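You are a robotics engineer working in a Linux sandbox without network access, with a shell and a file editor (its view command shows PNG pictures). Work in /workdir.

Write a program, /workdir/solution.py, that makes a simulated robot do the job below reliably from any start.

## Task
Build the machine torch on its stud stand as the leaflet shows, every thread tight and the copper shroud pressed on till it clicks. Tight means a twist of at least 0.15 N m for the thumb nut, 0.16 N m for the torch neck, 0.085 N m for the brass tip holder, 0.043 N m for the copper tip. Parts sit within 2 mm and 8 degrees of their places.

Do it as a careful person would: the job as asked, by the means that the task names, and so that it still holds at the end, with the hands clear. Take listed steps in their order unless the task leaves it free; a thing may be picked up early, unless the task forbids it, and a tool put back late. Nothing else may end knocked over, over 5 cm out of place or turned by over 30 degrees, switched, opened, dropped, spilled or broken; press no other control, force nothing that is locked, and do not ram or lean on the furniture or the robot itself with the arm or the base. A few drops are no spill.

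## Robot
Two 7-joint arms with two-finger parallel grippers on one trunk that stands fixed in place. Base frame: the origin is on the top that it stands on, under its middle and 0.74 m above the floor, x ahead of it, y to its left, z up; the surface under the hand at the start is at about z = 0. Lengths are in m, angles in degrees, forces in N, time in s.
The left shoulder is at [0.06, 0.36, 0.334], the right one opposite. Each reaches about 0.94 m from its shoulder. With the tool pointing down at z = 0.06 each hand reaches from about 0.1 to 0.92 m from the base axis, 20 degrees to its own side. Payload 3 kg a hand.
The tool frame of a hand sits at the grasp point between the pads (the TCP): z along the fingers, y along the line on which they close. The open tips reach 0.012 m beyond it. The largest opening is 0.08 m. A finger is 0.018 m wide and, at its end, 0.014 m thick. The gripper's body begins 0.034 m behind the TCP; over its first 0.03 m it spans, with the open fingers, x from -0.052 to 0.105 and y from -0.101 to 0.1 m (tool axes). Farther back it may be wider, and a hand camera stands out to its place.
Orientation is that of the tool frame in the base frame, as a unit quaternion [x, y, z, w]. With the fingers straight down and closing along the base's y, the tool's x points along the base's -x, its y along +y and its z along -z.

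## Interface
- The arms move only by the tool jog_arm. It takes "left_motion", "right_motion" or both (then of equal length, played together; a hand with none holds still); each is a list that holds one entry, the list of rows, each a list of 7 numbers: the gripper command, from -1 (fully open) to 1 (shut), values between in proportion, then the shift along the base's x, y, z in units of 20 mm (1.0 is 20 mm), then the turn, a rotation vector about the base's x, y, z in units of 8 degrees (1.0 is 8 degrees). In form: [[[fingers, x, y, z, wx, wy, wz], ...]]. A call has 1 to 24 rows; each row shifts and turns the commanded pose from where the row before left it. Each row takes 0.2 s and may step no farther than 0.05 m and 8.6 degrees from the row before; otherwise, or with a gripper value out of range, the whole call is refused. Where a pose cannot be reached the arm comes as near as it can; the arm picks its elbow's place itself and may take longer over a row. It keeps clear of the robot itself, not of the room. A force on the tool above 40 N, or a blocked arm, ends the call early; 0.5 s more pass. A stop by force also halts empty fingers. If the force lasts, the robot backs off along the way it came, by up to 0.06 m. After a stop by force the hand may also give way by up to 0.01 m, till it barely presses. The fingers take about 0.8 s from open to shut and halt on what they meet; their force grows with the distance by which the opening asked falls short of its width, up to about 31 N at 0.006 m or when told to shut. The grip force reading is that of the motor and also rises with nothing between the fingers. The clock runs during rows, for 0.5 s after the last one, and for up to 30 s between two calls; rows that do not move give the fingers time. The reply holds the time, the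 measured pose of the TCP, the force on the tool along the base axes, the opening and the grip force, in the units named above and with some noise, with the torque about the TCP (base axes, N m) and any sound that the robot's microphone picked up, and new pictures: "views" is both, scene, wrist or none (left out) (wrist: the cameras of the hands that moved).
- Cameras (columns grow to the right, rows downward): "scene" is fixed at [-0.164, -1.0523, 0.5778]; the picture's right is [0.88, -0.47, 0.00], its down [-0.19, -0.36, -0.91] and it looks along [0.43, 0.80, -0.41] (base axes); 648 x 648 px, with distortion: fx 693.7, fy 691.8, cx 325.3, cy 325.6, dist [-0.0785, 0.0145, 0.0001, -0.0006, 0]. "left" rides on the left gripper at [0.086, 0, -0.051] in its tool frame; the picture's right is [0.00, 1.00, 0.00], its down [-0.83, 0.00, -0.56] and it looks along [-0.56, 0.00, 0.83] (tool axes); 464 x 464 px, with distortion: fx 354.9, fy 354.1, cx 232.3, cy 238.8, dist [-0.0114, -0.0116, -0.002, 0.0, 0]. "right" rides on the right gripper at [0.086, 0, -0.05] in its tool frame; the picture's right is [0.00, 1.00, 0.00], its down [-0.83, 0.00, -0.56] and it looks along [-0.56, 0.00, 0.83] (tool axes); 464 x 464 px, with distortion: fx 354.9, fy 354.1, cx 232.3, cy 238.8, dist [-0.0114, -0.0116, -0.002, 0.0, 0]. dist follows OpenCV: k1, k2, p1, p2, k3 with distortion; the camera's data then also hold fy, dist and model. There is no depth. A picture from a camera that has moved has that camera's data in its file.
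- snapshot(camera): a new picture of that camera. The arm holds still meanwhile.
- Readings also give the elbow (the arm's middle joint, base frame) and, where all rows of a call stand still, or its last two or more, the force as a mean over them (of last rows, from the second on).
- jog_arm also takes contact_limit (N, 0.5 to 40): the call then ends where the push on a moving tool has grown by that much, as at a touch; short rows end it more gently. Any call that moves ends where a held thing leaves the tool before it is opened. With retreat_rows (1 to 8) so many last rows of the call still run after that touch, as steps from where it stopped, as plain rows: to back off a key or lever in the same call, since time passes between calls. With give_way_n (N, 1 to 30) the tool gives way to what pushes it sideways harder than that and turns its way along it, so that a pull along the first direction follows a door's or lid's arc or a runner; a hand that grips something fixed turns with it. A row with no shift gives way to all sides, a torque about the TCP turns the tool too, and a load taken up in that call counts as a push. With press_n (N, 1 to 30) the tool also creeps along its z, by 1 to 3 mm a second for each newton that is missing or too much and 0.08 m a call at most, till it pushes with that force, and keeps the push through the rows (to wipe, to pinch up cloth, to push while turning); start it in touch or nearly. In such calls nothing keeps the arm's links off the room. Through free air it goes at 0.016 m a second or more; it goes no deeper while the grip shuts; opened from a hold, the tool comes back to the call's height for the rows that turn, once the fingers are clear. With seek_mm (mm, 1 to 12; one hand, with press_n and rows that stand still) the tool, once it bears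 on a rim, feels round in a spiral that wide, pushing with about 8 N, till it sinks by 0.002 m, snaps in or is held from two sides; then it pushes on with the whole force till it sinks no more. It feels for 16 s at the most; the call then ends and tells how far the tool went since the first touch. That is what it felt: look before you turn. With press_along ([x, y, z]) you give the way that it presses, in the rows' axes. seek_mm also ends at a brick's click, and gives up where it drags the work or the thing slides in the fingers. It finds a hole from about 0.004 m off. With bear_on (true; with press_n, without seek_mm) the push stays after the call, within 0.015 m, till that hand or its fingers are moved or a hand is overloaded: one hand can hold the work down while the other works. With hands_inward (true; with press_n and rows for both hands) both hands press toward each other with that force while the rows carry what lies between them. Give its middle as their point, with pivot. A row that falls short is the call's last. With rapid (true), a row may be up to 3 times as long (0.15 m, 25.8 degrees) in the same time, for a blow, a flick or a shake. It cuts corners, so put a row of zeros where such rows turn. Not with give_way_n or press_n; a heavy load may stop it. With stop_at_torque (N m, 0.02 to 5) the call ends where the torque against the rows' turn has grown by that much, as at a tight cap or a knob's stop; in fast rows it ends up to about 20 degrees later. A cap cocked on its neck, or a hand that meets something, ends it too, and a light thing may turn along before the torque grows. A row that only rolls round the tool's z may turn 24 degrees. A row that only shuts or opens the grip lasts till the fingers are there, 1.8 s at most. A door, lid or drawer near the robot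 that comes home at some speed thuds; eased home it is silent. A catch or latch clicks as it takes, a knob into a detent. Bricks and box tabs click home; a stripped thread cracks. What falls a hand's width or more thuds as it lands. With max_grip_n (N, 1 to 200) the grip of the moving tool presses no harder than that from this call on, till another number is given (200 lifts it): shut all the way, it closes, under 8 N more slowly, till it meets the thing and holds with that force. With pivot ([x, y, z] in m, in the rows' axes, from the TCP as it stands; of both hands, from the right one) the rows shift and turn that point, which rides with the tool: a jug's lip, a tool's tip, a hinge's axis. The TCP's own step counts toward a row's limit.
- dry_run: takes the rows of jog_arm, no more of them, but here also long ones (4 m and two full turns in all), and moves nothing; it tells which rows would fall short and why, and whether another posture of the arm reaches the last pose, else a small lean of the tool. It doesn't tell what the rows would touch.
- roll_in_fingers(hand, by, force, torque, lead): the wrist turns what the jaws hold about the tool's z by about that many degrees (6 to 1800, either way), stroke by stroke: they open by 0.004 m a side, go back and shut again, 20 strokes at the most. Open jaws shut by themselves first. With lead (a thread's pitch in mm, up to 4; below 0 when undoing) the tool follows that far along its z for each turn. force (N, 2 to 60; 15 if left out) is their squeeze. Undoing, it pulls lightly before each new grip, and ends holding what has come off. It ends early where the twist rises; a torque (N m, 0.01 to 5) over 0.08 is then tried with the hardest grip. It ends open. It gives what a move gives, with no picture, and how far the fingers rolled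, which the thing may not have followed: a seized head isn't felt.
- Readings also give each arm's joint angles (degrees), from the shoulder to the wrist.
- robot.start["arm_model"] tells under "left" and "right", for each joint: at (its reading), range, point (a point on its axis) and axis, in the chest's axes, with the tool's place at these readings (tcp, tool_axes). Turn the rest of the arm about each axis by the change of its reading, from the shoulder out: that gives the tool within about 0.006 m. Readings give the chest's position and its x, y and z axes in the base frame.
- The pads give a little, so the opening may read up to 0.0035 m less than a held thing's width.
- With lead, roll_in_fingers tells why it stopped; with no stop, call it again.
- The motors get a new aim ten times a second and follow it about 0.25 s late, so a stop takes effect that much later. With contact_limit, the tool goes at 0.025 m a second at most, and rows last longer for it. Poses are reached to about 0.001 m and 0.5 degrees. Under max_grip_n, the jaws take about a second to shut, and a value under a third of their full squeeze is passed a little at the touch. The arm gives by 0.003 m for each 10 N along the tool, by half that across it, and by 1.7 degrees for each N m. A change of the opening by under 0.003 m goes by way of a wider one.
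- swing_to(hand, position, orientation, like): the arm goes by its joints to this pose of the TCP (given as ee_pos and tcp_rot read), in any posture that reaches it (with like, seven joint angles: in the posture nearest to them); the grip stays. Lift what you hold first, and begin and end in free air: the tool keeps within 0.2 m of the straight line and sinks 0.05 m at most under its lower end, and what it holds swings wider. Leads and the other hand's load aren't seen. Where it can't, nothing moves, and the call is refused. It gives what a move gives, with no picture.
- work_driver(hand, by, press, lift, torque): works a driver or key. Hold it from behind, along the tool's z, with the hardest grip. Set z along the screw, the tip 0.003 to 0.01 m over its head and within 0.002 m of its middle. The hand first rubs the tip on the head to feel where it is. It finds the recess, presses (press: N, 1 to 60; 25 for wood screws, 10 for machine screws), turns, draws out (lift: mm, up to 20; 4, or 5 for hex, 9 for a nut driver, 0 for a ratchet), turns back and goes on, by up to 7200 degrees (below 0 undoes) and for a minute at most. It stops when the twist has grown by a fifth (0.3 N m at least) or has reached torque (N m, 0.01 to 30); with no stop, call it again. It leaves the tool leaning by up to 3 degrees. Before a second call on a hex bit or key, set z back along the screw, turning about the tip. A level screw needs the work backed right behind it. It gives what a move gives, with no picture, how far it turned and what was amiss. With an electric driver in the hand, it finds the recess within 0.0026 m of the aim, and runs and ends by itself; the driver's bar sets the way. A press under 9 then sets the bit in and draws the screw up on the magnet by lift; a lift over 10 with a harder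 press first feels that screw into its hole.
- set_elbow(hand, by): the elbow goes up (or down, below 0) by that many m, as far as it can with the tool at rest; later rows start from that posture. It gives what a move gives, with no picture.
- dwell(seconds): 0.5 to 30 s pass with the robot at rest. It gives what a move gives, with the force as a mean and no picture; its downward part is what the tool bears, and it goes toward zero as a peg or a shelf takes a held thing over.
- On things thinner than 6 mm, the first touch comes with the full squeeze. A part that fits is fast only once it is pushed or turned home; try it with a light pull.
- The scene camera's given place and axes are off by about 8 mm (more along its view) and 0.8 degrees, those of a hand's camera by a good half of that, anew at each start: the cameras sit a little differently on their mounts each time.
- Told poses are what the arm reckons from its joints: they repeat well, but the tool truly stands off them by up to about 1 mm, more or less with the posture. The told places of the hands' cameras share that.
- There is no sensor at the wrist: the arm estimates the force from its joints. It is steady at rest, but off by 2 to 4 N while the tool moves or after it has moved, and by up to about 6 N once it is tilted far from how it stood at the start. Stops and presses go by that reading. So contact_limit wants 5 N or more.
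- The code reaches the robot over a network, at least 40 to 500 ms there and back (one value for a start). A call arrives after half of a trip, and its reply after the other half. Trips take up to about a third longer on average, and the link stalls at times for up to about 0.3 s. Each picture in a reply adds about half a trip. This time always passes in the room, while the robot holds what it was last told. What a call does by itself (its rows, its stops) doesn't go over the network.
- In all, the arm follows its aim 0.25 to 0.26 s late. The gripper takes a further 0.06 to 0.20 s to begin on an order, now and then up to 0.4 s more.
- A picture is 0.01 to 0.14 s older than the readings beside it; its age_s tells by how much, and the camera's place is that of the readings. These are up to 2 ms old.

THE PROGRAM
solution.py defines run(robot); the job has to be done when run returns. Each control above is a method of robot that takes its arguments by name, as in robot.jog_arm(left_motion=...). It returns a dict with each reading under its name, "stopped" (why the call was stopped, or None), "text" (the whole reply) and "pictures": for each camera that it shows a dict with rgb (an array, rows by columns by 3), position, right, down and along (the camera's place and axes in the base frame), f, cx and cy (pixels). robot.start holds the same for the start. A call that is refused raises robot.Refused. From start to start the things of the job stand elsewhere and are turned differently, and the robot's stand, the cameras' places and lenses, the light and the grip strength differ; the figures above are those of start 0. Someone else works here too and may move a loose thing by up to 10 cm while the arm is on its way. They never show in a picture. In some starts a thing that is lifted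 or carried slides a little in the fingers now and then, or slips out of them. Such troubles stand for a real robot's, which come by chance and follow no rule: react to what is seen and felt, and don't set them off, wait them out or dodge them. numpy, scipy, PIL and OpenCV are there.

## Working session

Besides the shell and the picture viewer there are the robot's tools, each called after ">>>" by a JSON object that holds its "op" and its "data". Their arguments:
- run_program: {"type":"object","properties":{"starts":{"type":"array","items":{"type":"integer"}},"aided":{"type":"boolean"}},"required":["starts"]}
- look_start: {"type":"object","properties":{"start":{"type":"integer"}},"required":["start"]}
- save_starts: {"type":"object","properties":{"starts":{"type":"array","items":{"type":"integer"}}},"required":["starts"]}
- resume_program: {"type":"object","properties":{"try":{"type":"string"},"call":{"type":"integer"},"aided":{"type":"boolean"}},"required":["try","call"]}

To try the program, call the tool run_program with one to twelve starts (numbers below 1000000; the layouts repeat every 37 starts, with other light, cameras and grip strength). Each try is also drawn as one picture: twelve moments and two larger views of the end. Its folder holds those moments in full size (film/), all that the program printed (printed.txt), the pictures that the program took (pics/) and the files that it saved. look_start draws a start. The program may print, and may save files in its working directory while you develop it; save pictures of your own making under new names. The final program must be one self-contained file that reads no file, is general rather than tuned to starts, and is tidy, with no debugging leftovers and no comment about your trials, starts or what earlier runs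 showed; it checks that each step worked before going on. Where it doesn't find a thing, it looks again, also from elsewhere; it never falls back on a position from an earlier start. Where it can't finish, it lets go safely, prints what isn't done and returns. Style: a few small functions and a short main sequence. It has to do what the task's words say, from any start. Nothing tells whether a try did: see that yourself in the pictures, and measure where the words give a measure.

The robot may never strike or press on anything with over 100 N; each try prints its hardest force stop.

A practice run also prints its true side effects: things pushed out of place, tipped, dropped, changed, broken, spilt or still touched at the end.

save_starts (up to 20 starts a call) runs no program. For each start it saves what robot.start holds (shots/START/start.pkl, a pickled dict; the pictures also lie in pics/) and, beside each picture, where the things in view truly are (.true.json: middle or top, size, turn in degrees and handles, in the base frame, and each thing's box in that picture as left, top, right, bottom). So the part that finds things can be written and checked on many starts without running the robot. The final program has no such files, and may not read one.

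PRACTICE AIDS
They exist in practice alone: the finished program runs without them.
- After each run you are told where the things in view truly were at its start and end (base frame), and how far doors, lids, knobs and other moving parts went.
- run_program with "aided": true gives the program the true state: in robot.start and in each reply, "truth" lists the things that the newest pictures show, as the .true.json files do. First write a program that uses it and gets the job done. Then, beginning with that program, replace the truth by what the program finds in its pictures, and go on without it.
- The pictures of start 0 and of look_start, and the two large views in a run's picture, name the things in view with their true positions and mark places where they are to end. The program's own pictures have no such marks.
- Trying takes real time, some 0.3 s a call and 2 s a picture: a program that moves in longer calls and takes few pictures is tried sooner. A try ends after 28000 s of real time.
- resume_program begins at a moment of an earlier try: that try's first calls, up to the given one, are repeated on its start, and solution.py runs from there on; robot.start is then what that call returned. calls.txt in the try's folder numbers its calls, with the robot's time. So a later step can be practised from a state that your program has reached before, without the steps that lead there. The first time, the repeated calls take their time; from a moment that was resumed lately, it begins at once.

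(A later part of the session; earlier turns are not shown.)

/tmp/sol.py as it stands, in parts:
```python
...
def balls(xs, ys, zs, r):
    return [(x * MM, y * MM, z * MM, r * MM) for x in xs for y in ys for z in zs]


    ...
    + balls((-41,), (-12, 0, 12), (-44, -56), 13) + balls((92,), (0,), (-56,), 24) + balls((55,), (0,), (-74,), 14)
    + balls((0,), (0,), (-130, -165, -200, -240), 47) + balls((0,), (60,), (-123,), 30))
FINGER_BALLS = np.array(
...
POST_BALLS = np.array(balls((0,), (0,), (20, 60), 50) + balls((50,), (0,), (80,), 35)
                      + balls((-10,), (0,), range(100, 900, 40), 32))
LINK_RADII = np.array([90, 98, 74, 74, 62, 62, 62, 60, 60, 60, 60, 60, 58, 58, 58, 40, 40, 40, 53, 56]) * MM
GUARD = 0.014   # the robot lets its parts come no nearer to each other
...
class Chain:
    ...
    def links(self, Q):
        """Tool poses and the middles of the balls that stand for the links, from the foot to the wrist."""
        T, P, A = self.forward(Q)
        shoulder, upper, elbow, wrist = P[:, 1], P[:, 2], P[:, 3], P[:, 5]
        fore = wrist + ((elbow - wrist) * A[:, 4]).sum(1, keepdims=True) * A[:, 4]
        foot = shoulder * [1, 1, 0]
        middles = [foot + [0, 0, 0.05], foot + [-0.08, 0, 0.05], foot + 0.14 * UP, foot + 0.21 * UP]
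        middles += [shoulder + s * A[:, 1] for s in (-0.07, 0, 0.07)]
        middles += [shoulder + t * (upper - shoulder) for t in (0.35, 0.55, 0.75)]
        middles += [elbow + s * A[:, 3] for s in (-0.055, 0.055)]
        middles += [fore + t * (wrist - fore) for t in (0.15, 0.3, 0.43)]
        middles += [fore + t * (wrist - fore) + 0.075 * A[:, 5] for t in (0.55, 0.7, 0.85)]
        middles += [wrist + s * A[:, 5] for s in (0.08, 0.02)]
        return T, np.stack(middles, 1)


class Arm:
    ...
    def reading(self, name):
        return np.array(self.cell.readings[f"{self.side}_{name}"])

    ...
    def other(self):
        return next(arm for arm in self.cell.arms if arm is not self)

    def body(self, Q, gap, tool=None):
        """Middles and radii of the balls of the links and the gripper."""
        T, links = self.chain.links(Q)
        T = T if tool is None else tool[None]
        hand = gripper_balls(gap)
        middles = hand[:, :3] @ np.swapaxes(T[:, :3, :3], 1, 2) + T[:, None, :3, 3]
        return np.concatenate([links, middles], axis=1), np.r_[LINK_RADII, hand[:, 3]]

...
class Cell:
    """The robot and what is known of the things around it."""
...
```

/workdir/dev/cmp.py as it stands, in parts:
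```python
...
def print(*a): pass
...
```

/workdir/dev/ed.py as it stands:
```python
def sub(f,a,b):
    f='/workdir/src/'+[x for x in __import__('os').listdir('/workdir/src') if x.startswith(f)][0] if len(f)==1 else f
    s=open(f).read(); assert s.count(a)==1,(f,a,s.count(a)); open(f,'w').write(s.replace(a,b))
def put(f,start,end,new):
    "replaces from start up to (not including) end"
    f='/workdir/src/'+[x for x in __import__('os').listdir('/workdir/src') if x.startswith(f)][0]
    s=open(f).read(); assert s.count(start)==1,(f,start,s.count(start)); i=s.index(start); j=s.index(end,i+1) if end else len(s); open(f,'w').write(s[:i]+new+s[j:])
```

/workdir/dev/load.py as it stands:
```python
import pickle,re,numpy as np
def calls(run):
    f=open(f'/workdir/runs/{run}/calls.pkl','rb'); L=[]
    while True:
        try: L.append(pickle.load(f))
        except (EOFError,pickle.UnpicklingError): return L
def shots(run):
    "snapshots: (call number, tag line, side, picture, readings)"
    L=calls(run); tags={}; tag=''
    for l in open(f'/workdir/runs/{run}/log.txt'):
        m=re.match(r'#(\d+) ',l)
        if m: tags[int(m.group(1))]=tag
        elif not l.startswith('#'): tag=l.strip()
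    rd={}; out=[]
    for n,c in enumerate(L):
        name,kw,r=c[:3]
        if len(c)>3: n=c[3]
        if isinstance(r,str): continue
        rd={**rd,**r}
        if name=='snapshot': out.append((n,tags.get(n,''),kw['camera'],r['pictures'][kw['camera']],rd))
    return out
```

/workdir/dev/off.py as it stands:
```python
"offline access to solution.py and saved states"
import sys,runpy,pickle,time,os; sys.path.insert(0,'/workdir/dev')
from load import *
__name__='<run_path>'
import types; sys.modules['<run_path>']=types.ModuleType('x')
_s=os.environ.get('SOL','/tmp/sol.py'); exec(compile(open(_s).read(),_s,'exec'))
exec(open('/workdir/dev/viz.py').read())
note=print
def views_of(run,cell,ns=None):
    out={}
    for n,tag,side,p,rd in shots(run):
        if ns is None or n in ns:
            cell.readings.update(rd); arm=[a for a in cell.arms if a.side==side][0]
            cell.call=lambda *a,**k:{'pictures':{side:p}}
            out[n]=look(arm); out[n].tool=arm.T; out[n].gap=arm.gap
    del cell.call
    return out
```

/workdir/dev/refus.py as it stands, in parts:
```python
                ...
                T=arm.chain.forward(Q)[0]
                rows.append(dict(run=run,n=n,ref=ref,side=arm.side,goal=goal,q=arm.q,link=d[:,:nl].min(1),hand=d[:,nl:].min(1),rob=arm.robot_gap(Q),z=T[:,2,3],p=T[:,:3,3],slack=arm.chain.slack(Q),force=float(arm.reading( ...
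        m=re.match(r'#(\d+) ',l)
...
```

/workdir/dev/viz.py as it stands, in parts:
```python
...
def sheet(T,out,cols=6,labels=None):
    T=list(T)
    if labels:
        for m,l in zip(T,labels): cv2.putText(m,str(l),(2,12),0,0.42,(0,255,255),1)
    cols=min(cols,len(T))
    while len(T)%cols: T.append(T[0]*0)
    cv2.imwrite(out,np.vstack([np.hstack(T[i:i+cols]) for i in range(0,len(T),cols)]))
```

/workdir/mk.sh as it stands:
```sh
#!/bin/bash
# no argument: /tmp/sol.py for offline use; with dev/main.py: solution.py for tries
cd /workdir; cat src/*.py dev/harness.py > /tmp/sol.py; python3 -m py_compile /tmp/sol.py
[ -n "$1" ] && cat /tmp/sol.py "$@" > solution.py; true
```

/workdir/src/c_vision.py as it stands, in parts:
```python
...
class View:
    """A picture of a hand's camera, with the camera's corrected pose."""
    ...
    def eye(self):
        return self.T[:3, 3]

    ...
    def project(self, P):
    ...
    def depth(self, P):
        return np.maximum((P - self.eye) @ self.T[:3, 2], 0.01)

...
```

View /tmp/a.png

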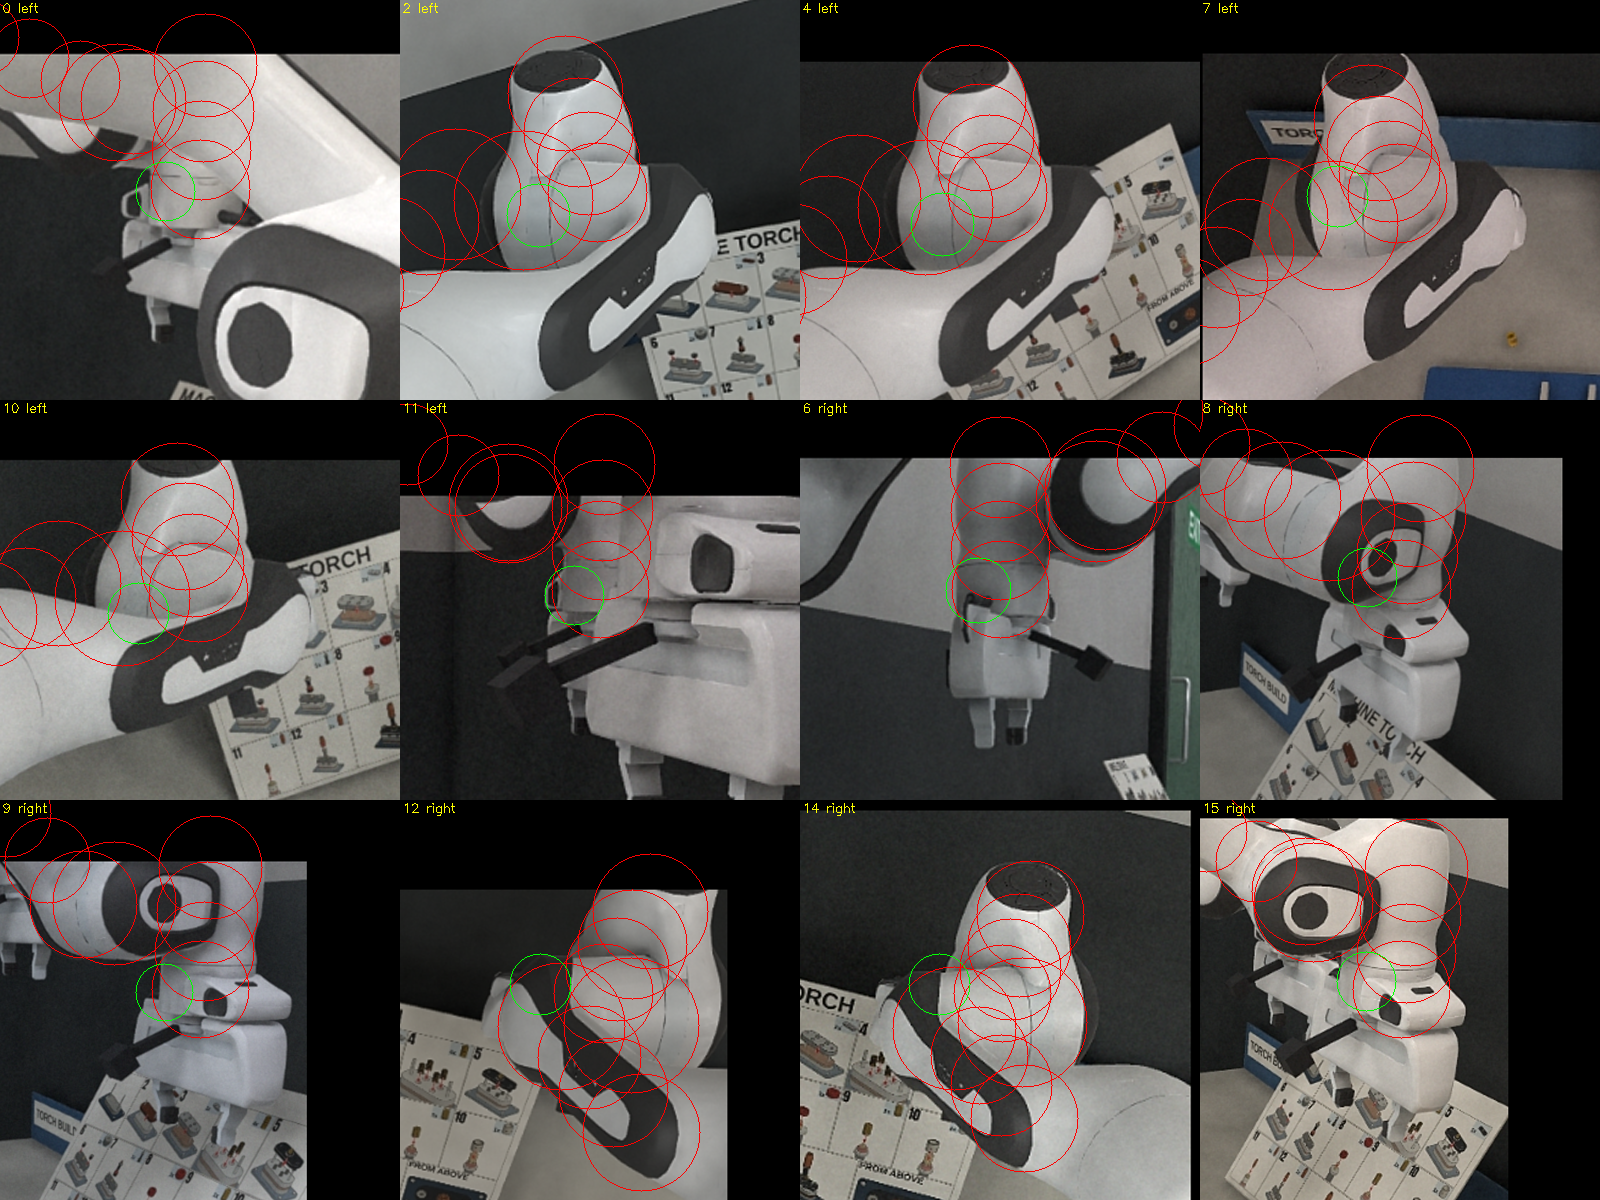

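```bash
cd /workdir; cat > /tmp/e.py <<'E'
exec(open('/workdir/dev/ed.py').read())
sub('d','balls((0,), (60,), (-123,), 30))','balls((0,), (-60, 60), (-123,), 30))')
sub('d','58, 58, 58, 40, 40, 40, 53, 56]','58, 58, 58, 43, 43, 43, 53, 56]')
sub('d','''        foot = shoulder * [1, 1, 0]
''','''        foot, aside = shoulder * [1, 1, 0], A[:, 5] * self.axes[0, 2]   # the arms are mirror images
''')
sub('d','+ 0.075 * A[:, 5] for','+ 0.075 * aside for')
sub('d','[wrist + s * A[:, 5] for s in (0.08, 0.02)]','[wrist + s * aside for s in (0.08, 0.02)]')
E
python3 /tmp/e.py; ./mk.sh; OMP_NUM_THREADS=1 python3 dev/refus.py; cat > /tmp/t.py <<'E'
import pickle,numpy as np
np.set_printoptions(precision=0,suppress=True,linewidth=200)
R=pickle.load(open('/tmp/refus.pkl','rb'))
for r in R:
    if r['ref']: print(r['run'][-7:],r['side'][0],r['q'],r['goal'],'rob start/min/end',(np.array([r['rob'][0],r['rob'].min(),r['rob'][-1]])*1000),'room',np.array([r['link'].min(),r['hand'].min()])*1000,r['force'])
ok=[r for r in R if not r['ref']]
print(len(ok),'accepted: end gaps',np.sort([r['rob'][-1]*1000 for r in ok])[:40],'min gaps',np.sort([r['rob'].min()*1000 for r in ok])[:40])
E
python3 /tmp/t.py
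```

```text
start24 r [  48.   14.   14.  112.  -20.   48. -157.] [  51.   61.   32.   77.  -38.   30. -176.] rob start/min/end [118.  21.  21.] room [90. 33.] 0.1
start24 r [  42.   46.   40.   70.  -46.   70. -166.] [  35.   79.   64.   74.  -77.   47. -164.] rob start/min/end [78. 13. 13.] room [90. 28.] 0.1
start24 l [  -6.    6.  -35.  157. -155.  -27.   21.] [  30.    4.  -19.  160. -157.   30.    8.] rob start/min/end [50. 50. 99.] room [90. 39.] 15.2
start24 l [ -13.   14.  -32.  159. -139.  -22.    2.] [ 20.   7. -13. 157. -76.  -1.  29.] rob start/min/end [50. 50. 98.] room [90. 35.] 23.5
start24 l [ -13.   14.  -32.  159. -139.  -22.    2.] [ 20.   7. -13. 158. -74.  -2.  19.] rob start/min/end [50. 50. 95.] room [90. 35.] 23.5
start24 l [ -13.   14.  -32.  159. -139.  -22.    2.] [ 11.  10. -22. 155. -91.  -3. -51.] rob start/min/end [50. 50. 97.] room [90. 34.] 23.5
start24 l [ -13.   14.  -32.  159. -139.  -22.    2.] [ -1.   9.   7. 154. -69.   6. -75.] rob start/min/end [ 50.  50. 112.] room [90. 34.] 23.5
start24 l [ -13.   14.  -32.  159. -139.  -22.    2.] [ -5.   7.  11. 157. -76.  -1.  29.] rob start/min/end [50. 50. 98.] room [90. 35.] 23.5
start39 r [ -46.   12.    8.  156. -142.  -13. -117.] [ -13.  -17.  -13.  135. -108.   -8.  -91.] rob start/min/end [ 88.  88. 179.] room [90. 18.] 24.3
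start39 r [ -46.   12.    7.  156. -142.  -13. -117.] [ -13.  -17.  -13.  135. -109.   -9.  -98.] rob start/min/end [ 89.  89. 180.] room [90. 18.] 23.9
start39 r [ -46.   12.    7.  156. -142.  -13. -117.] [ -16.  -14.  -12.  137. -109.  -13. -100.] rob start/min/end [ 89.  89. 173.] room [90. 18.] 24.8
start39 l [  65.   14.   -2.   79.    0.   87. -194.] [  71.   64.    0.   44.    0.   72. -186.] rob start/min/end [94. -9. -9.] room [90. 46.] 0.2
start39 l [  65.   37.   -0.   53.   -0.   90. -192.] [  71.   64.    0.   44.    0.   72. -186.] rob start/min/end [73. -9. -9.] room [90. 46.] 0.0
start39 l [60. 14.  4. 79. -1. 87. 80.] [71. 64.  0. 44.  0. 73. 86.] rob start/min/end [96. -8. -8.] room [90. 43.] 0.0
start39 l [64. 36.  1. 54. -0. 90. 80.] [71. 64.  0. 44.  0. 73. 86.] rob start/min/end [77. -8. -8.] room [90. 43.] 0.0
start39 l [63. 14.  1. 79. -0. 87. 40.] [71. 64.  0. 44.  0. 73. 48.] rob start/min/end [95. -8. -8.] room [90. 44.] 0.0
start39 l [63. 37.  3. 53. -2. 90. 42.] [71. 64.  0. 44.  0. 73. 48.] rob start/min/end [78. -8. -8.] room [90. 44.] 0.1
start39 l [ 66.  39.   2.  62.  -2.  79. -29.] [ 71.  64.   0.  44.   0.  72. -26.] rob start/min/end [67. -8. -8.] room [90. 46.] 0.0
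start39 l [ 62.  23.   3.  67.  -1.  90. -32.] [ 71.  64.   0.  44.   0.  72. -26.] rob start/min/end [102.  -8.  -8.] room [90. 46.] 0.1
start39 l [  64.   14.   -0.   79.   -0.   87. -142.] [  71.   64.    0.   44.    0.   73. -135.] rob start/min/end [93. -8. -8.] room [90. 44.] 0.0
start39 l [  65.   37.   -1.   53.    0.   90. -141.] [  71.   64.    0.   44.    0.   73. -135.] rob start/min/end [73. -8. -8.] room [90. 44.] 0.2
start39 l [  64.   39.    4.   62.   -3.   79. -166.] [  71.   64.    0.   44.    0.   72. -163.] rob start/min/end [70. -7. -7.] room [90. 46.] 0.1
start39 l [  60.   23.    6.   67.   -2.   90. -169.] [  71.   64.    0.   44.    0.   72. -163.] rob start/min/end [107.  -7.  -7.] room [90. 46.] 0.0
start39 l [66. 39.  2. 62. -1. 80. 80.] [71. 64.  0. 44.  0. 72. 83.] rob start/min/end [64. -8. -8.] room [90. 46.] 0.1
start39 l [62. 23.  2. 67. -1. 91. 76.] [71. 64.  0. 44.  0. 72. 83.] rob start/min/end [101.  -8.  -8.] room [90. 46.] 0.1
start40 l [  75.   18.    3.  130.  -11.   22. -152.] [  80.   26.   -1.  126.  -10.   19. -152.] rob start/min/end [-2. -4. -4.] room [90. 39.] 0.1
start40 l [  69.   -8.    4.  140.   -3.   38. -165.] [  80.   26.   -1.  126.  -10.   19. -152.] rob start/min/end [20. -4. -4.] room [90. 39.] 0.1
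start43 r [ -62.   13.   52.  151.  153.  -23. -129.] [-23.   6.  35. 153. 102.  -5. -83.] rob start/min/end [ 80.  80. 186.] room [90. 57.] 27.2
start43 l [ 39.  17.  26. 129. -12.  36. -53.] [  77.   23.    0.  116.    3.   41. -105.] rob start/min/end [102.  13.  13.] room [90. 50.] 0.1
start43 l [ 32. -10.  26. 136.   5.  53. -72.] [  77.   23.    0.  116.    3.   41. -105.] rob start/min/end [83. 13. 13.] room [90. 57.] 0.0
start43 l [  54.    1.    8.  136.   -0.   43. -193.] [ 74.  41.   0.  92.   2.  46. -77.] rob start/min/end [81. -9. -9.] room [90. 43.] 0.0
start43 l [  65.   11.   -1.  115.    2.   54. -139.] [ 74.  41.   0.  92.   2.  46. -77.] rob start/min/end [84. -9. -9.] room [90. 64.] 0.0
start43 l [  61.   -7.   -2.  115.    2.   71. -144.] [ 75.  41.  -1.  92.   3.  46. -78.] rob start/min/end [ 97. -10. -10.] room [90. 64.] 0.0
start43 l [  65.   13.   -2.   98.    1.   69. -113.] [ 75.  41.  -1.  92.   3.  46. -78.] rob start/min/end [ 94. -10. -10.] room [90. 64.] 0.1
start43 l [  61.   -0.   -2.   95.    1.   85. -118.] [  74.   42.    0.   90.    2.   48. -107.] rob start/min/end [ 98. -15. -15.] room [90. 64.] 0.0
start43 l [  57.   -3.   -4.   77.    1.  106. -123.] [  74.   42.    0.   90.    2.   48. -107.] rob start/min/end [124. -15. -15.] room [90. 64.] 0.0
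start43 l [  64.   23.   -2.   72.    1.   86. -132.] [  74.   43.    0.   89.    2.   49. -137.] rob start/min/end [100. -17. -17.] room [90. 58.] 0.1
start43 l [  60.   15.   -2.   62.    1.  104. -136.] [  74.   43.    0.   89.    2.   49. -137.] rob start/min/end [115. -17. -17.] room [90. 58.] 0.1
start43 l [  51.   21.   -2.   64.    5.   89. -160.] [  75.   44.    0.   88.    1.   50. -166.] rob start/min/end [143. -21. -21.] room [90. 41.] 0.1
start43 l [  58.   34.    1.   61.    2.   83. -163.] [  75.   44.    0.   88.    1.   50. -166.] rob start/min/end [100. -25. -21.] room [90. 41.] 0.1
start43 l [ 65.  -5.  -0. 110.   0.  75. -76.] [ 75.  41.   0.  92.   0.  47. -66.] rob start/min/end [70.  3.  3.] room [90. 62.] 0.1
start43 l [ 67.  14.  -0.  95.  -0.  71. -73.] [ 75.  41.   0.  92.   0.  47. -66.] rob start/min/end [80.  3.  3.] room [90. 62.] 0.0
start43 l [ 63.   2.  -1.  91.  -1.  88. -78.] [ 75.  40.   0.  95.   1.  43. -16.] rob start/min/end [83. 13. 13.] room [90. 47.] 0.0
start43 l [ 59.  -1.  -2.  73.  -1. 108. -84.] [ 75.  40.   0.  95.   1.  43. -16.] rob start/min/end [109.  13.  13.] room [90. 47.] 0.1
start43 l [ 63.  24.   1.  70.  -1.  85. -51.] [ 75.  40.   0.  95.   1.  43. -16.] rob start/min/end [99.  7. 13.] room [90. 47.] 0.1
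start43 l [ 59.  16.   1.  61.  -1. 102. -56.] [ 75.  40.   0.  95.   1.  43. -16.] rob start/min/end [110.   7.  13.] room [90. 47.] 0.1
start43 l [ 73.  41.   2.  94.  -0.  44. -45.] [  74.   43.    0.   89.    2.   49. -137.] rob start/min/end [12. -4. -4.] room [90. 57.] 0.0
start43 l [ 68.  17.   3. 110.   0.  52. -49.] [  74.   43.    0.   89.    2.   49. -137.] rob start/min/end [62. -4. -4.] room [90. 58.] 0.0
start43 l [  56.   14.  -10.   73.    6.   88. -143.] [  75.   44.    0.   88.    1.   50. -166.] rob start/min/end [147.  -8.  -8.] room [90. 41.] 0.2
start43 l [  50.   15.  -10.   47.    8.  112. -146.] [  75.   44.    0.   88.    1.   50. -166.] rob start/min/end [160.  -8.  -8.] room [90. 41.] 0.2
start44 r [  61.   16.    7.  133.    1.   25. -113.] [  79.   31.    0.  116.    5.   22. -195.] rob start/min/end [61. 13. 13.] room [90. 41.] 0.0
start44 r [  56.  -10.    6.  141.    6.   44. -122.] [  79.   31.    0.  116.    5.   22. -195.] rob start/min/end [79. 13. 13.] room [90. 41.] 0.1
start44 r [  54.    5.   12.  125.  -16.   47. -148.] [  46.   37.   32.  114.  -36.   27. -168.] rob start/min/end [70. 14. 14.] room [90. 40.] 0.0
start44 r [  46.   11.   23.  120.  -22.   46. -164.] [  46.   37.   32.  114.  -36.   27. -168.] rob start/min/end [69. 14. 14.] room [90. 40.] 0.0
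start44 l [ -48.    9.   -2.  165. -129.  -13.   28.] [-15.   7.  -1. 159. -85.   4. -40.] rob start/min/end [40. 40. 88.] room [90. 32.] 21.6
start44 l [ -21.   -3.   -7.  155. -159.  -28.   82.] [   3.   -1.   -5.  153. -105.   -5.   -4.] rob start/min/end [ 78.  78. 113.] room [90. 98.] 22.0
start44 l [ -21.   -3.   -7.  155. -159.  -28.   81.] [   3.   -1.   -4.  153. -107.   -5.   -8.] rob start/min/end [ 77.  77. 114.] room [90. 98.] 22.1
start44 l [ -22.   -2.   -8.  155. -159.  -28.   80.] [-11.   0.  -6. 157. -92. -13.  13.] rob start/min/end [77. 77. 95.] room [90. 99.] 22.3
start44 l [ -22.   -2.   -8.  155. -159.  -28.   80.] [ -13.    1.   -5.  155. -109.  -10.  -12.] rob start/min/end [ 77.  77. 108.] room [90. 98.] 22.3
start44 l [ -22.   -2.   -8.  155. -159.  -28.   80.] [ -13.    1.   -5.  156. -101.  -10.    0.] rob start/min/end [ 77.  77. 101.] room [90. 99.] 21.5
start44 l [ -21.    3.    2.  159. -106.  -15.   63.] [  4.   8. -12. 164. -53.  -3.  46.] rob start/min/end [90. 79. 81.] room [90. 45.] 22.2
start44 l [ -19.    3.    6.  153. -103.  -16.   80.] [  4.   8. -12. 164. -53.  -3.  46.] rob start/min/end [113.  81.  81.] room [90. 45.] 21.8
start44 l [ -17.   -3.    5.  148. -131.  -22.  109.] [ -9.   0.   2. 152. -78.  -7.  26.] rob start/min/end [149. 116. 116.] room [ 90. 103.] 22.1
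start44 l [ -17.   -3.    5.  148. -132.  -22.  110.] [ -9.   0.   2. 151. -79.  -7.  26.] rob start/min/end [151. 119. 119.] room [ 90. 103.] 21.8
start44 l [ -17.   -2.    5.  148. -131.  -22.  110.] [ -6.   2.   2. 155. -66.  -5.  12.] rob start/min/end [151. 110. 110.] room [ 90. 100.] 22.1
start44 l [ -17.   -2.    5.  148. -131.  -22.  110.] [-32.   3.  25. 155. -80.  -4.  22.] rob start/min/end [151.  92.  92.] room [ 90. 103.] 22.5
start44 l [ -17.   -2.    5.  148. -131.  -22.  110.] [-35.   4.  27. 154. -83.  -4.  24.] rob start/min/end [151.  95.  95.] room [ 90. 103.] 21.7
start44 l [ -17.   -2.    5.  148. -131.  -22.  110.] [-10.   0.   3. 151. -83.  -6.  20.] rob start/min/end [151. 119. 119.] room [ 90. 103.] 22.3
start44 l [ -17.   -2.    5.  148. -131.  -22.  110.] [ -7.   2.   2. 153. -65.   2. -35.] rob start/min/end [151. 116. 118.] room [90. 95.] 22.5
start44 l [ -17.   -2.    5.  148. -131.  -22.  110.] [-32.   3.  25. 153. -67.   1. -19.] rob start/min/end [151. 102. 102.] room [ 90. 103.] 22.3
start44 l [ -17.   -2.    5.  148. -131.  -22.  110.] [  5.   1. -11. 151. -79.  -6.  16.] rob start/min/end [151. 119. 119.] room [ 90. 102.] 21.7
start44 l [ -17.   -2.    5.  148. -131.  -22.  110.] [ -7.   1.   2. 156. -66.  -6. 101.] rob start/min/end [151. 106. 107.] room [90. 78.] 22.1
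start44 l [ -17.   -2.    5.  148. -131.  -22.  110.] [-30.   2.  22. 156. -77.  -5.  49.] rob start/min/end [151.  90.  90.] room [ 90. 103.] 21.8
start44 l [ -17.   -2.    5.  148. -131.  -22.  110.] [-34.   3.  25. 155. -80.  -4.  51.] rob start/min/end [151.  92.  92.] room [ 90. 103.] 22.6
start44 l [ 44.   0.  24. 121.  11.  63.  62.] [ 76.  36.   0. 105.  14.  43.  66.] rob start/min/end [53.  6.  6.] room [90. 42.] 0.1
start44 l [ 55.  10.  12. 111.  13.  63.  61.] [ 76.  36.   0. 105.  14.  43.  66.] rob start/min/end [69.  6.  6.] room [90. 42.] 0.0
start44 l [  69.    5.    5.  132.    4.   33. -199.] [  79.   31.    0.  118.    5.   21. -195.] rob start/min/end [18. 14. 24.] room [90. 40.] 0.0
start44 l [  65.  -17.    2.  134.    6.   53. -205.] [  79.   31.    0.  118.    5.   21. -195.] rob start/min/end [52. 20. 24.] room [90. 40.] 0.1
start44 l [58. 13. -9. 82. 12. 85. -9.] [76. 49.  0. 80.  8. 58. 41.] rob start/min/end [143. -35. -35.] room [90. 44.] 0.1
start44 l [ 53.   8. -10.  69.  12. 104. -10.] [76. 49.  0. 80.  8. 58. 41.] rob start/min/end [166. -35. -35.] room [90. 44.] 0.0
start44 l [ 61.  26.  -4.  70.   8.  84. -43.] [ 76.  39.   0.  94.   2.  46. -76.] rob start/min/end [105.   5.   6.] room [90. 76.] 0.1
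start44 l [ 57.  17.  -4.  64.   7. 100. -46.] [ 76.  39.   0.  94.   2.  46. -76.] rob start/min/end [133.   6.   6.] room [90. 76.] 0.0
start44 l [ 54.  19.  -4.  47.   8. 115. -47.] [ 51.  55.  34.  79. -23.  61.  57.] rob start/min/end [140.  -7.  -7.] room [90. 49.] 0.1
start44 l [ 54.  19.  -4.  47.   8. 115. -47.] [72. 60.  0. 60. 15. 77. 37.] rob start/min/end [140. -32. -32.] room [90. 60.] 0.0
start44 l [ 54.  19.  -4.  47.   8. 115. -47.] [71. 50.  1. 80. 24. 60. 57.] rob start/min/end [140. -13. -13.] room [90. 54.] 0.0
start44 l [ 41.  52.  38.  93. -12.  44. -85.] [ 41.  52.  38.  93. -12.  44.  -5.] rob start/min/end [46. 15. 15.] room [90. 53.] 0.1
start44 l [ 22.  28.  50. 110.  -2.  52. -91.] [ 41.  52.  38.  93. -12.  44.  -5.] rob start/min/end [87. 15. 15.] room [90. 53.] 0.0
start45 l [ 43.  18.  28. 127. -50.  82. -96.] [ 53.  34.  43. 129. -99. 111. -26.] rob start/min/end [ 83. -40. -40.] room [90. 31.] 27.7
start45 l [ 47.  18.  33. 131. -72.  98. -68.] [  57.   46.   38.  124. -103.  114.  -20.] rob start/min/end [ 34. -39. -39.] room [90. 43.] 26.8
start45 l [  64.   -9.   -4.  151. -108.   33. -127.] [  87.   15.  -32.  154. -150.  -16. -153.] rob start/min/end [77. 21. 70.] room [90. 50.] 27.2
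start53 l [  29.   19.   50.   80.  -14.   88. -111.] [  62.   67.   35.   45.  -33.   75. -102.] rob start/min/end [ 91. -35. -35.] room [90. 51.] 0.0
start53 l [  42.   40.   44.   55.  -23.   91. -110.] [  62.   67.   35.   45.  -33.   75. -102.] rob start/min/end [129. -35. -35.] room [90. 51.] 0.0
start53 l [ 28.  19.  51.  80. -14.  88. -97.] [ 61.  67.  35.  46. -33.  75. -88.] rob start/min/end [ 92. -32. -32.] room [90. 43.] 0.0
start53 l [ 42.  39.  42.  56. -20.  91. -97.] [ 61.  67.  35.  46. -33.  75. -88.] rob start/min/end [129. -32. -32.] room [90. 43.] 0.1
start53 l [  42.   39.   43.   55.  -21.   91. -105.] [ 62.  67.  35.  45. -33.  75. -97.] rob start/min/end [127. -35. -35.] room [90. 51.] 0.1
start53 l [  27.   19.   52.   81.  -15.   88. -116.] [  62.   68.   35.   44.  -33.   75. -108.] rob start/min/end [ 92. -36. -36.] room [90. 45.] 0.1
start53 l [  42.   40.   43.   56.  -21.   90. -116.] [  62.   68.   35.   44.  -33.   75. -108.] rob start/min/end [129. -36. -36.] room [90. 45.] 0.1
start53 l [ 35.  35.  37.  56. -30.  91.  64.] [ 61.  67.  35.  46. -33.  75. 100.] rob start/min/end [157. -32. -32.] room [90. 43.] 0.0
start53 l [ 35.  29.  36.  41. -28. 108.  56.] [ 61.  67.  35.  46. -33.  75. 100.] rob start/min/end [152. -32. -32.] room [90. 43.] 0.0
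start54 r [ 64.   4.   4. 114.  -0.  62. -22.] [ 74.  39.   0.  96.   0.  45. -16.] rob start/min/end [55. 17. 17.] room [90. 57.] 0.0
start54 r [ 72.  32.   1. 102.  -1.  47. -16.] [ 74.  39.   0.  96.   0.  45. -16.] rob start/min/end [33. 16. 16.] room [90. 57.] 0.1
start54 r [ 68.   9.   1. 113.  -0.  57. -21.] [ 74.  39.   0.  96.   0.  45. -16.] rob start/min/end [54. 16. 16.] room [90. 57.] 0.1
start54 l [-51.   3.  17. 150. -98.   4. -82.] [ -34.   -1.   30.  166. -146.  -19. -127.] rob start/min/end [121.  22.  22.] room [90. 52.] 0.1
start54 l [ -24.  -18.   15.  166.  -86.    4. -132.] [ -34.   -1.   30.  166. -146.  -19. -127.] rob start/min/end [55. 22. 22.] room [90. 52.] 0.0
start54 r [ 65.  -7.  -1. 112.  -0.  75. -26.] [ 74.  39.   0.  96.   0.  45. -16.] rob start/min/end [76. 16. 16.] room [90. 57.] 0.1
start54 l [-51.   4.  16. 150. -97.   5. -84.] [ -39.    1.   35.  166. -146.  -17. -127.] rob start/min/end [121.  22.  22.] room [90. 46.] 0.1
start54 l [ -28.  -16.   19.  166.  -86.    4. -132.] [ -39.    1.   35.  166. -146.  -17. -127.] rob start/min/end [51. 22. 22.] room [90. 46.] 0.1
start54 r [ 64.  -7.   0. 113.   0.  75. -26.] [ 74.  39.   0.  96.   0.  45. -16.] rob start/min/end [76. 18. 18.] room [90. 57.] 0.0
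start54 r [ 72.  32.   1. 102.  -1.  47. -16.] [ 74.  39.   0.  96.   0.  45. -16.] rob start/min/end [34. 18. 18.] room [90. 57.] 0.0
start54 l [-53.   3.  18. 150. -98.   4. -83.] [ -36.    0.   31.  166. -146.  -18. -128.] rob start/min/end [121.  22.  22.] room [90. 48.] 0.0
start54 l [ -26.  -17.   17.  166.  -87.    4. -131.] [ -36.    0.   31.  166. -146.  -18. -128.] rob start/min/end [55. 22. 22.] room [90. 48.] 0.0
start70 l [ 52.   6.  -7. 136.  39. 100. -87.] [ 23.  33.   1. 136.  81. 132. -62.] rob start/min/end [157. 155. 182.] room [88. 30.] 23.8
start70 l [ 45.  -8. -12. 129.  32. 120. -81.] [ 23.  33.   1. 136.  81. 132. -62.] rob start/min/end [212. 182. 182.] room [88. 30.] 24.6
start70 l [ 34. -10. -13. 110.  29. 143. -79.] [ 29.  34.   1. 128.  97. 145. -91.] rob start/min/end [229. 206. 229.] room [80. 92.] 24.1
start70 l [ 28.  18.  -9. 102.  65. 157. -84.] [ 29.  34.   1. 128.  97. 145. -91.] rob start/min/end [226. 226. 229.] room [80. 85.] 24.4
start70 l [ 21.  10. -12.  99.  89. 169. -54.] [ 31.  20.  -9. 132. 107. 161. -91.] rob start/min/end [243. 219. 219.] room [81. 85.] 23.9
2941 accepted: end gaps [-32. -31. -29. -26. -26. -25. -25. -25. -22. -21. -21. -21. -20. -20. -20. -19. -18. -18. -18. -18. -17. -16. -16. -15. -15. -12. -12. -12. -12. -12. -11. -11. -10. -10. -10.  -4.  -4.  -3.  -3.
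   1.] min gaps [-32. -32. -31. -29. -28. -28. -26. -26. -25. -25. -24. -23. -23. -22. -22. -22. -21. -21. -20. -19. -18. -18. -18. -18. -18. -18. -17. -17. -16. -15. -15. -15. -15. -14. -12. -12. -12. -12. -11.
 -10.]
```

```bash
cd /workdir; cat > /tmp/e.py <<'E'
exec(open('/workdir/dev/ed.py').read())
sub('/workdir/dev/refus.py',"force=float(arm.reading('grasp_force'))))","force=float(arm.reading('grasp_force')),pair=pair(arm,goal),head='head pan, tilt' in rd))")
sub('/workdir/dev/refus.py',"rows=[]\n","""rows=[]
def pair(arm,q):
    P,r=arm.body(q,arm.gap); P=P[0]; th,tr=arm.other.body(arm.other.q,arm.other.gap); out=[]
    for name,a,F,fr in (('own',16,P[:9],r[:9]),('other',7,th[0],tr),('post',7,POST_BALLS[:,:3],POST_BALLS[:,3])):
        d=np.linalg.norm(P[a:,None]-F[None],axis=2)-r[a:,None]-fr; i,j=np.unravel_index(d.argmin(),d.shape); out.append((round(d[i,j]*1000),name,int(i+a) if i+a<20 else int(i+a-len(r)),int(j)))
    return min(out)
""")
E
python3 /tmp/e.py; OMP_NUM_THREADS=1 python3 dev/refus.py; cat > /tmp/t.py <<'E'
import pickle,numpy as np,collections
R=pickle.load(open('/tmp/refus.pkl','rb'))
G=collections.defaultdict(lambda:([],[]))
for r in R:
    if r['pair'][0]<32: G[r['pair'][1:]+((r['run'][-2:],r['head']) if r['pair'][1]=='post' else ())][r['ref']].append(r['pair'][0])
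for k in sorted(G): print(k,'ok',sorted(set(G[k][0])),'refused',sorted(set(G[k][1])))
E
python3 /tmp/t.py
```

```text
('other', -56, 2) ok [] refused [15]
('other', -45, 2) ok [16] refused []
('other', -44, 2) ok [] refused [13, 14]
('other', -33, 2) ok [29] refused [24]
('other', -32, 2) ok [] refused [13]
('other', -31, 3) ok [31] refused []
('other', -10, 95) ok [22] refused []
('other', -8, 2) ok [12] refused []
('other', -4, 6) ok [18, 19] refused [6]
('other', -3, 4) ok [14, 20, 21, 27, 29, 30] refused [21]
('other', -2, 6) ok [30] refused []
('other', -1, 6) ok [] refused [13]
('other', 18, 4) ok [19, 23, 25, 26, 27, 28, 29, 30, 31] refused [16, 17, 18]
('other', 18, 6) ok [9, 10, 12, 16, 19, 28] refused [-36, -35, -32, -21, -17, -15, -13, -10, -9, -8, -7, -4, 3, 6, 13]
('own', -45, 2) ok [] refused [22]
('own', -33, 0) ok [25] refused []
('own', -16, 2) ok [29] refused []
('own', -15, 3) ok [] refused [22]
('post', -56, 2, '44', True) ok [12] refused []
('post', -10, 2, '44', True) ok [17, 21] refused []
('post', -10, 2, '71', False) ok [28, 31] refused []
('post', -8, 2, '24', False) ok [22] refused []
('post', 15, 11, '40', False) ok [] refused [-4]
('post', 15, 11, '44', True) ok [7] refused []
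('post', 15, 11, '46', False) ok [-12] refused []
('post', 15, 11, '53', False) ok [-17] refused []
('post', 15, 11, '70', False) ok [11] refused []
('post', 15, 12, '24', False) ok [8, 12, 15, 16, 22, 24] refused []
('post', 15, 12, '40', False) ok [-4, 1, 13, 21] refused []
('post', 15, 12, '42', False) ok [13, 24, 26, 28, 31] refused []
('post', 15, 12, '43', False) ok [-18, -12, -10] refused []
('post', 15, 12, '44', True) ok [-18, -12, 4] refused []
('post', 15, 12, '45', False) ok [15, 17] refused []
('post', 15, 12, '51', False) ok [12, 29] refused []
('post', 15, 12, '53', False) ok [17, 22, 23, 24, 29, 31] refused []
('post', 15, 12, '70', False) ok [11, 20, 30] refused []
('post', 15, 12, '71', False) ok [12, 22, 24] refused []
('post', 15, 13, '24', False) ok [18, 22, 30] refused []
('post', 15, 13, '40', False) ok [1, 2, 8, 23] refused []
('post', 15, 13, '42', False) ok [20] refused []
('post', 15, 13, '43', False) ok [-16, -15, 19] refused []
('post', 15, 13, '44', True) ok [-15] refused []
('post', 15, 13, '45', False) ok [13] refused []
('post', 15, 13, '70', False) ok [30] refused []
('post', 15, 13, '71', False) ok [23] refused []
('post', 15, 14, '44', True) ok [17] refused []
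('post', 15, 15, '70', False) ok [28] refused []
('post', 16, 10, '43', False) ok [-25, -18] refused []
('post', 16, 11, '24', False) ok [24] refused []
('post', 16, 11, '42', False) ok [-11, 6] refused []
('post', 16, 11, '44', True) ok [21] refused []
('post', 16, 11, '45', False) ok [22] refused []
('post', 16, 12, '24', False) ok [23] refused []
('post', 16, 12, '44', True) ok [19] refused []
('post', 16, 12, '45', False) ok [23] refused []
('post', 16, 12, '53', False) ok [17] refused []
('post', 16, 13, '42', False) ok [17] refused []
('post', 16, 13, '45', False) ok [19] refused []
('post', 16, 14, '40', False) ok [23] refused []
('post', 16, 14, '45', False) ok [20] refused []
('post', 16, 15, '39', False) ok [25] refused []
('post', 17, 13, '42', False) ok [6] refused []
('post', 17, 14, '42', False) ok [30] refused []
('post', 18, 5, '45', False) ok [] refused [-39]
('post', 18, 6, '24', False) ok [-26] refused []
('post', 18, 6, '42', False) ok [-26, -4] refused []
('post', 18, 6, '45', False) ok [] refused [-40]
('post', 18, 6, '70', False) ok [-25] refused []
('post', 18, 7, '24', False) ok [-31, -3] refused []
('post', 18, 7, '42', False) ok [-29] refused []
('post', 18, 7, '45', False) ok [24, 31] refused []
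('post', 18, 7, '70', False) ok [-10] refused []
('post', 18, 8, '24', False) ok [19, 20, 30] refused []
('post', 18, 8, '39', False) ok [28] refused []
('post', 18, 8, '42', False) ok [-22, -16, 11, 15, 17, 21, 25, 26, 27, 28, 29] refused []
('post', 18, 8, '43', False) ok [-12] refused []
('post', 18, 8, '44', True) ok [-21, -20, -18, -11, 7, 13, 16, 19, 21, 22, 23, 24, 28, 30] refused []
('post', 18, 8, '45', False) ok [18, 30] refused []
('post', 18, 8, '70', False) ok [-32] refused []
('post', 18, 8, '71', False) ok [18] refused []
('post', 18, 9, '24', False) ok [12, 14, 20, 26, 29] refused []
('post', 18, 9, '42', False) ok [19, 22] refused []
('post', 18, 9, '44', True) ok [-20, 6, 23, 29] refused []
('post', 18, 9, '46', False) ok [21] refused []
('post', 18, 9, '70', False) ok [26] refused []
('post', 18, 9, '71', False) ok [-3] refused []
('post', 18, 10, '24', False) ok [12, 19, 21, 25, 30] refused []
('post', 18, 10, '44', True) ok [24] refused []
('post', 18, 11, '42', False) ok [19, 26] refused []
('post', 18, 12, '44', True) ok [-19] refused []
```

```bash
cd /workdir; cat > /tmp/t.py <<'E'
exec(open('/workdir/dev/off.py').read())
import glob
out=[]
for st in sorted(map(int,os.listdir('/workdir/shots'))):
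    S=pickle.load(open(f'/workdir/shots/{st}/start.pkl','rb'))
    cell=Cell(type('R',(),{'start':S}))
    p=S['pictures']['scene']; v=View(p,cell.arms[0])
    c=v.project(np.array([0,0,0.2]))
    print(st,v.eye.round(2),c.round(),[k for k in S if 'head' in k])
    if (c>0).all() and (c<648).all():
        im=np.ascontiguousarray(p['rgb'][:,:,::-1])
        for b in POST_BALLS:
            cv2.circle(im,v.project(b[:3]).astype(int).tolist(),int(b[3]*v.focal[0]/v.depth(b[:3])),(0,255,0),1)
        out.append((cv2.resize(im,(480,480)),st))
sheet([o[0] for o in out[:9]],'/tmp/a.png',3,[o[1] for o in out[:9]])
E
python3 /tmp/t.py
```

```text
0 [-0.16 -1.05  0.58] [ 98. 282.] []
1 [0.08 0.2  1.1 ] [497. 496.] []
2 [-0.    0.08  1.02] [371. 485.] []
3 [0.03 0.05 1.04] [366. 537.] []
4 [-0.04  0.07  1.06] [355. 538.] []
5 [0.03 0.11 1.07] [409. 475.] []
6 [0.16 0.85 0.36] [690. 288.] []
7 [-0.19  0.02  1.38] [345. 453.] []
8 [ 0.08 -0.85  0.72] [ 56. 290.] []
9 [ 0.09 -1.01  0.42] [-15. 251.] []
10 [-0.07  0.08  1.03] [365. 514.] []
11 [ 0.12 -0.91  0.44] [-11. 261.] []
12 [ 0.06 -0.02  1.09] [300. 512.] []
13 [0.19 0.76 0.67] [605. 278.] []
14 [-0.2  -0.07  1.36] [316. 505.] []
15 [-0.14 -1.27  0.7 ] [158. 238.] []
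16 [ 0.05 -0.76  0.73] [-11. 268.] []
17 [0.   0.17 1.08] [460. 502.] []
18 [-0.04  0.1   1.13] [395. 427.] []
19 [ 0.08 -0.08  1.03] [254. 523.] []
20 [-0.14 -0.27  0.88] [248. 533.] []
21 [0.02 0.1  1.05] [398. 470.] []
22 [ 0.04 -0.19  1.05] [198. 477.] []
23 [0.02 0.11 1.04] [411. 592.] []
24 [0.   0.01 1.  ] [330. 590.] []
25 [-0.12  0.22  1.35] [405. 417.] []
26 [0.05 0.08 1.08] [402. 521.] []
27 [-0.05  0.    1.02] [328. 489.] []
29 [0.1 0.1 1.1] [438. 552.] []
30 [0.08 0.05 1.11] [350. 450.] []
31 [0.08 0.01 1.08] [335. 477.] []
32 [-0.03  0.04  1.02] [346. 477.] []
33 [-0.01 -0.09  1.04] [269. 525.] []
34 [0.12 0.77 0.63] [687. 303.] []
35 [-0.09 -0.01  0.89] [312. 447.] ['head pan, tilt']
36 [0.11 0.13 1.1 ] [452. 486.] []
37 [-0.02  0.08  1.01] [373. 555.] []
38 [0.02 0.21 1.08] [475. 499.] []
39 [0.25 0.75 0.44] [602. 294.] []
74 [-0.07 -0.62  0.79] [ -4. 292.] []
75 [0.14 1.02 0.55] [531. 212.] []
```

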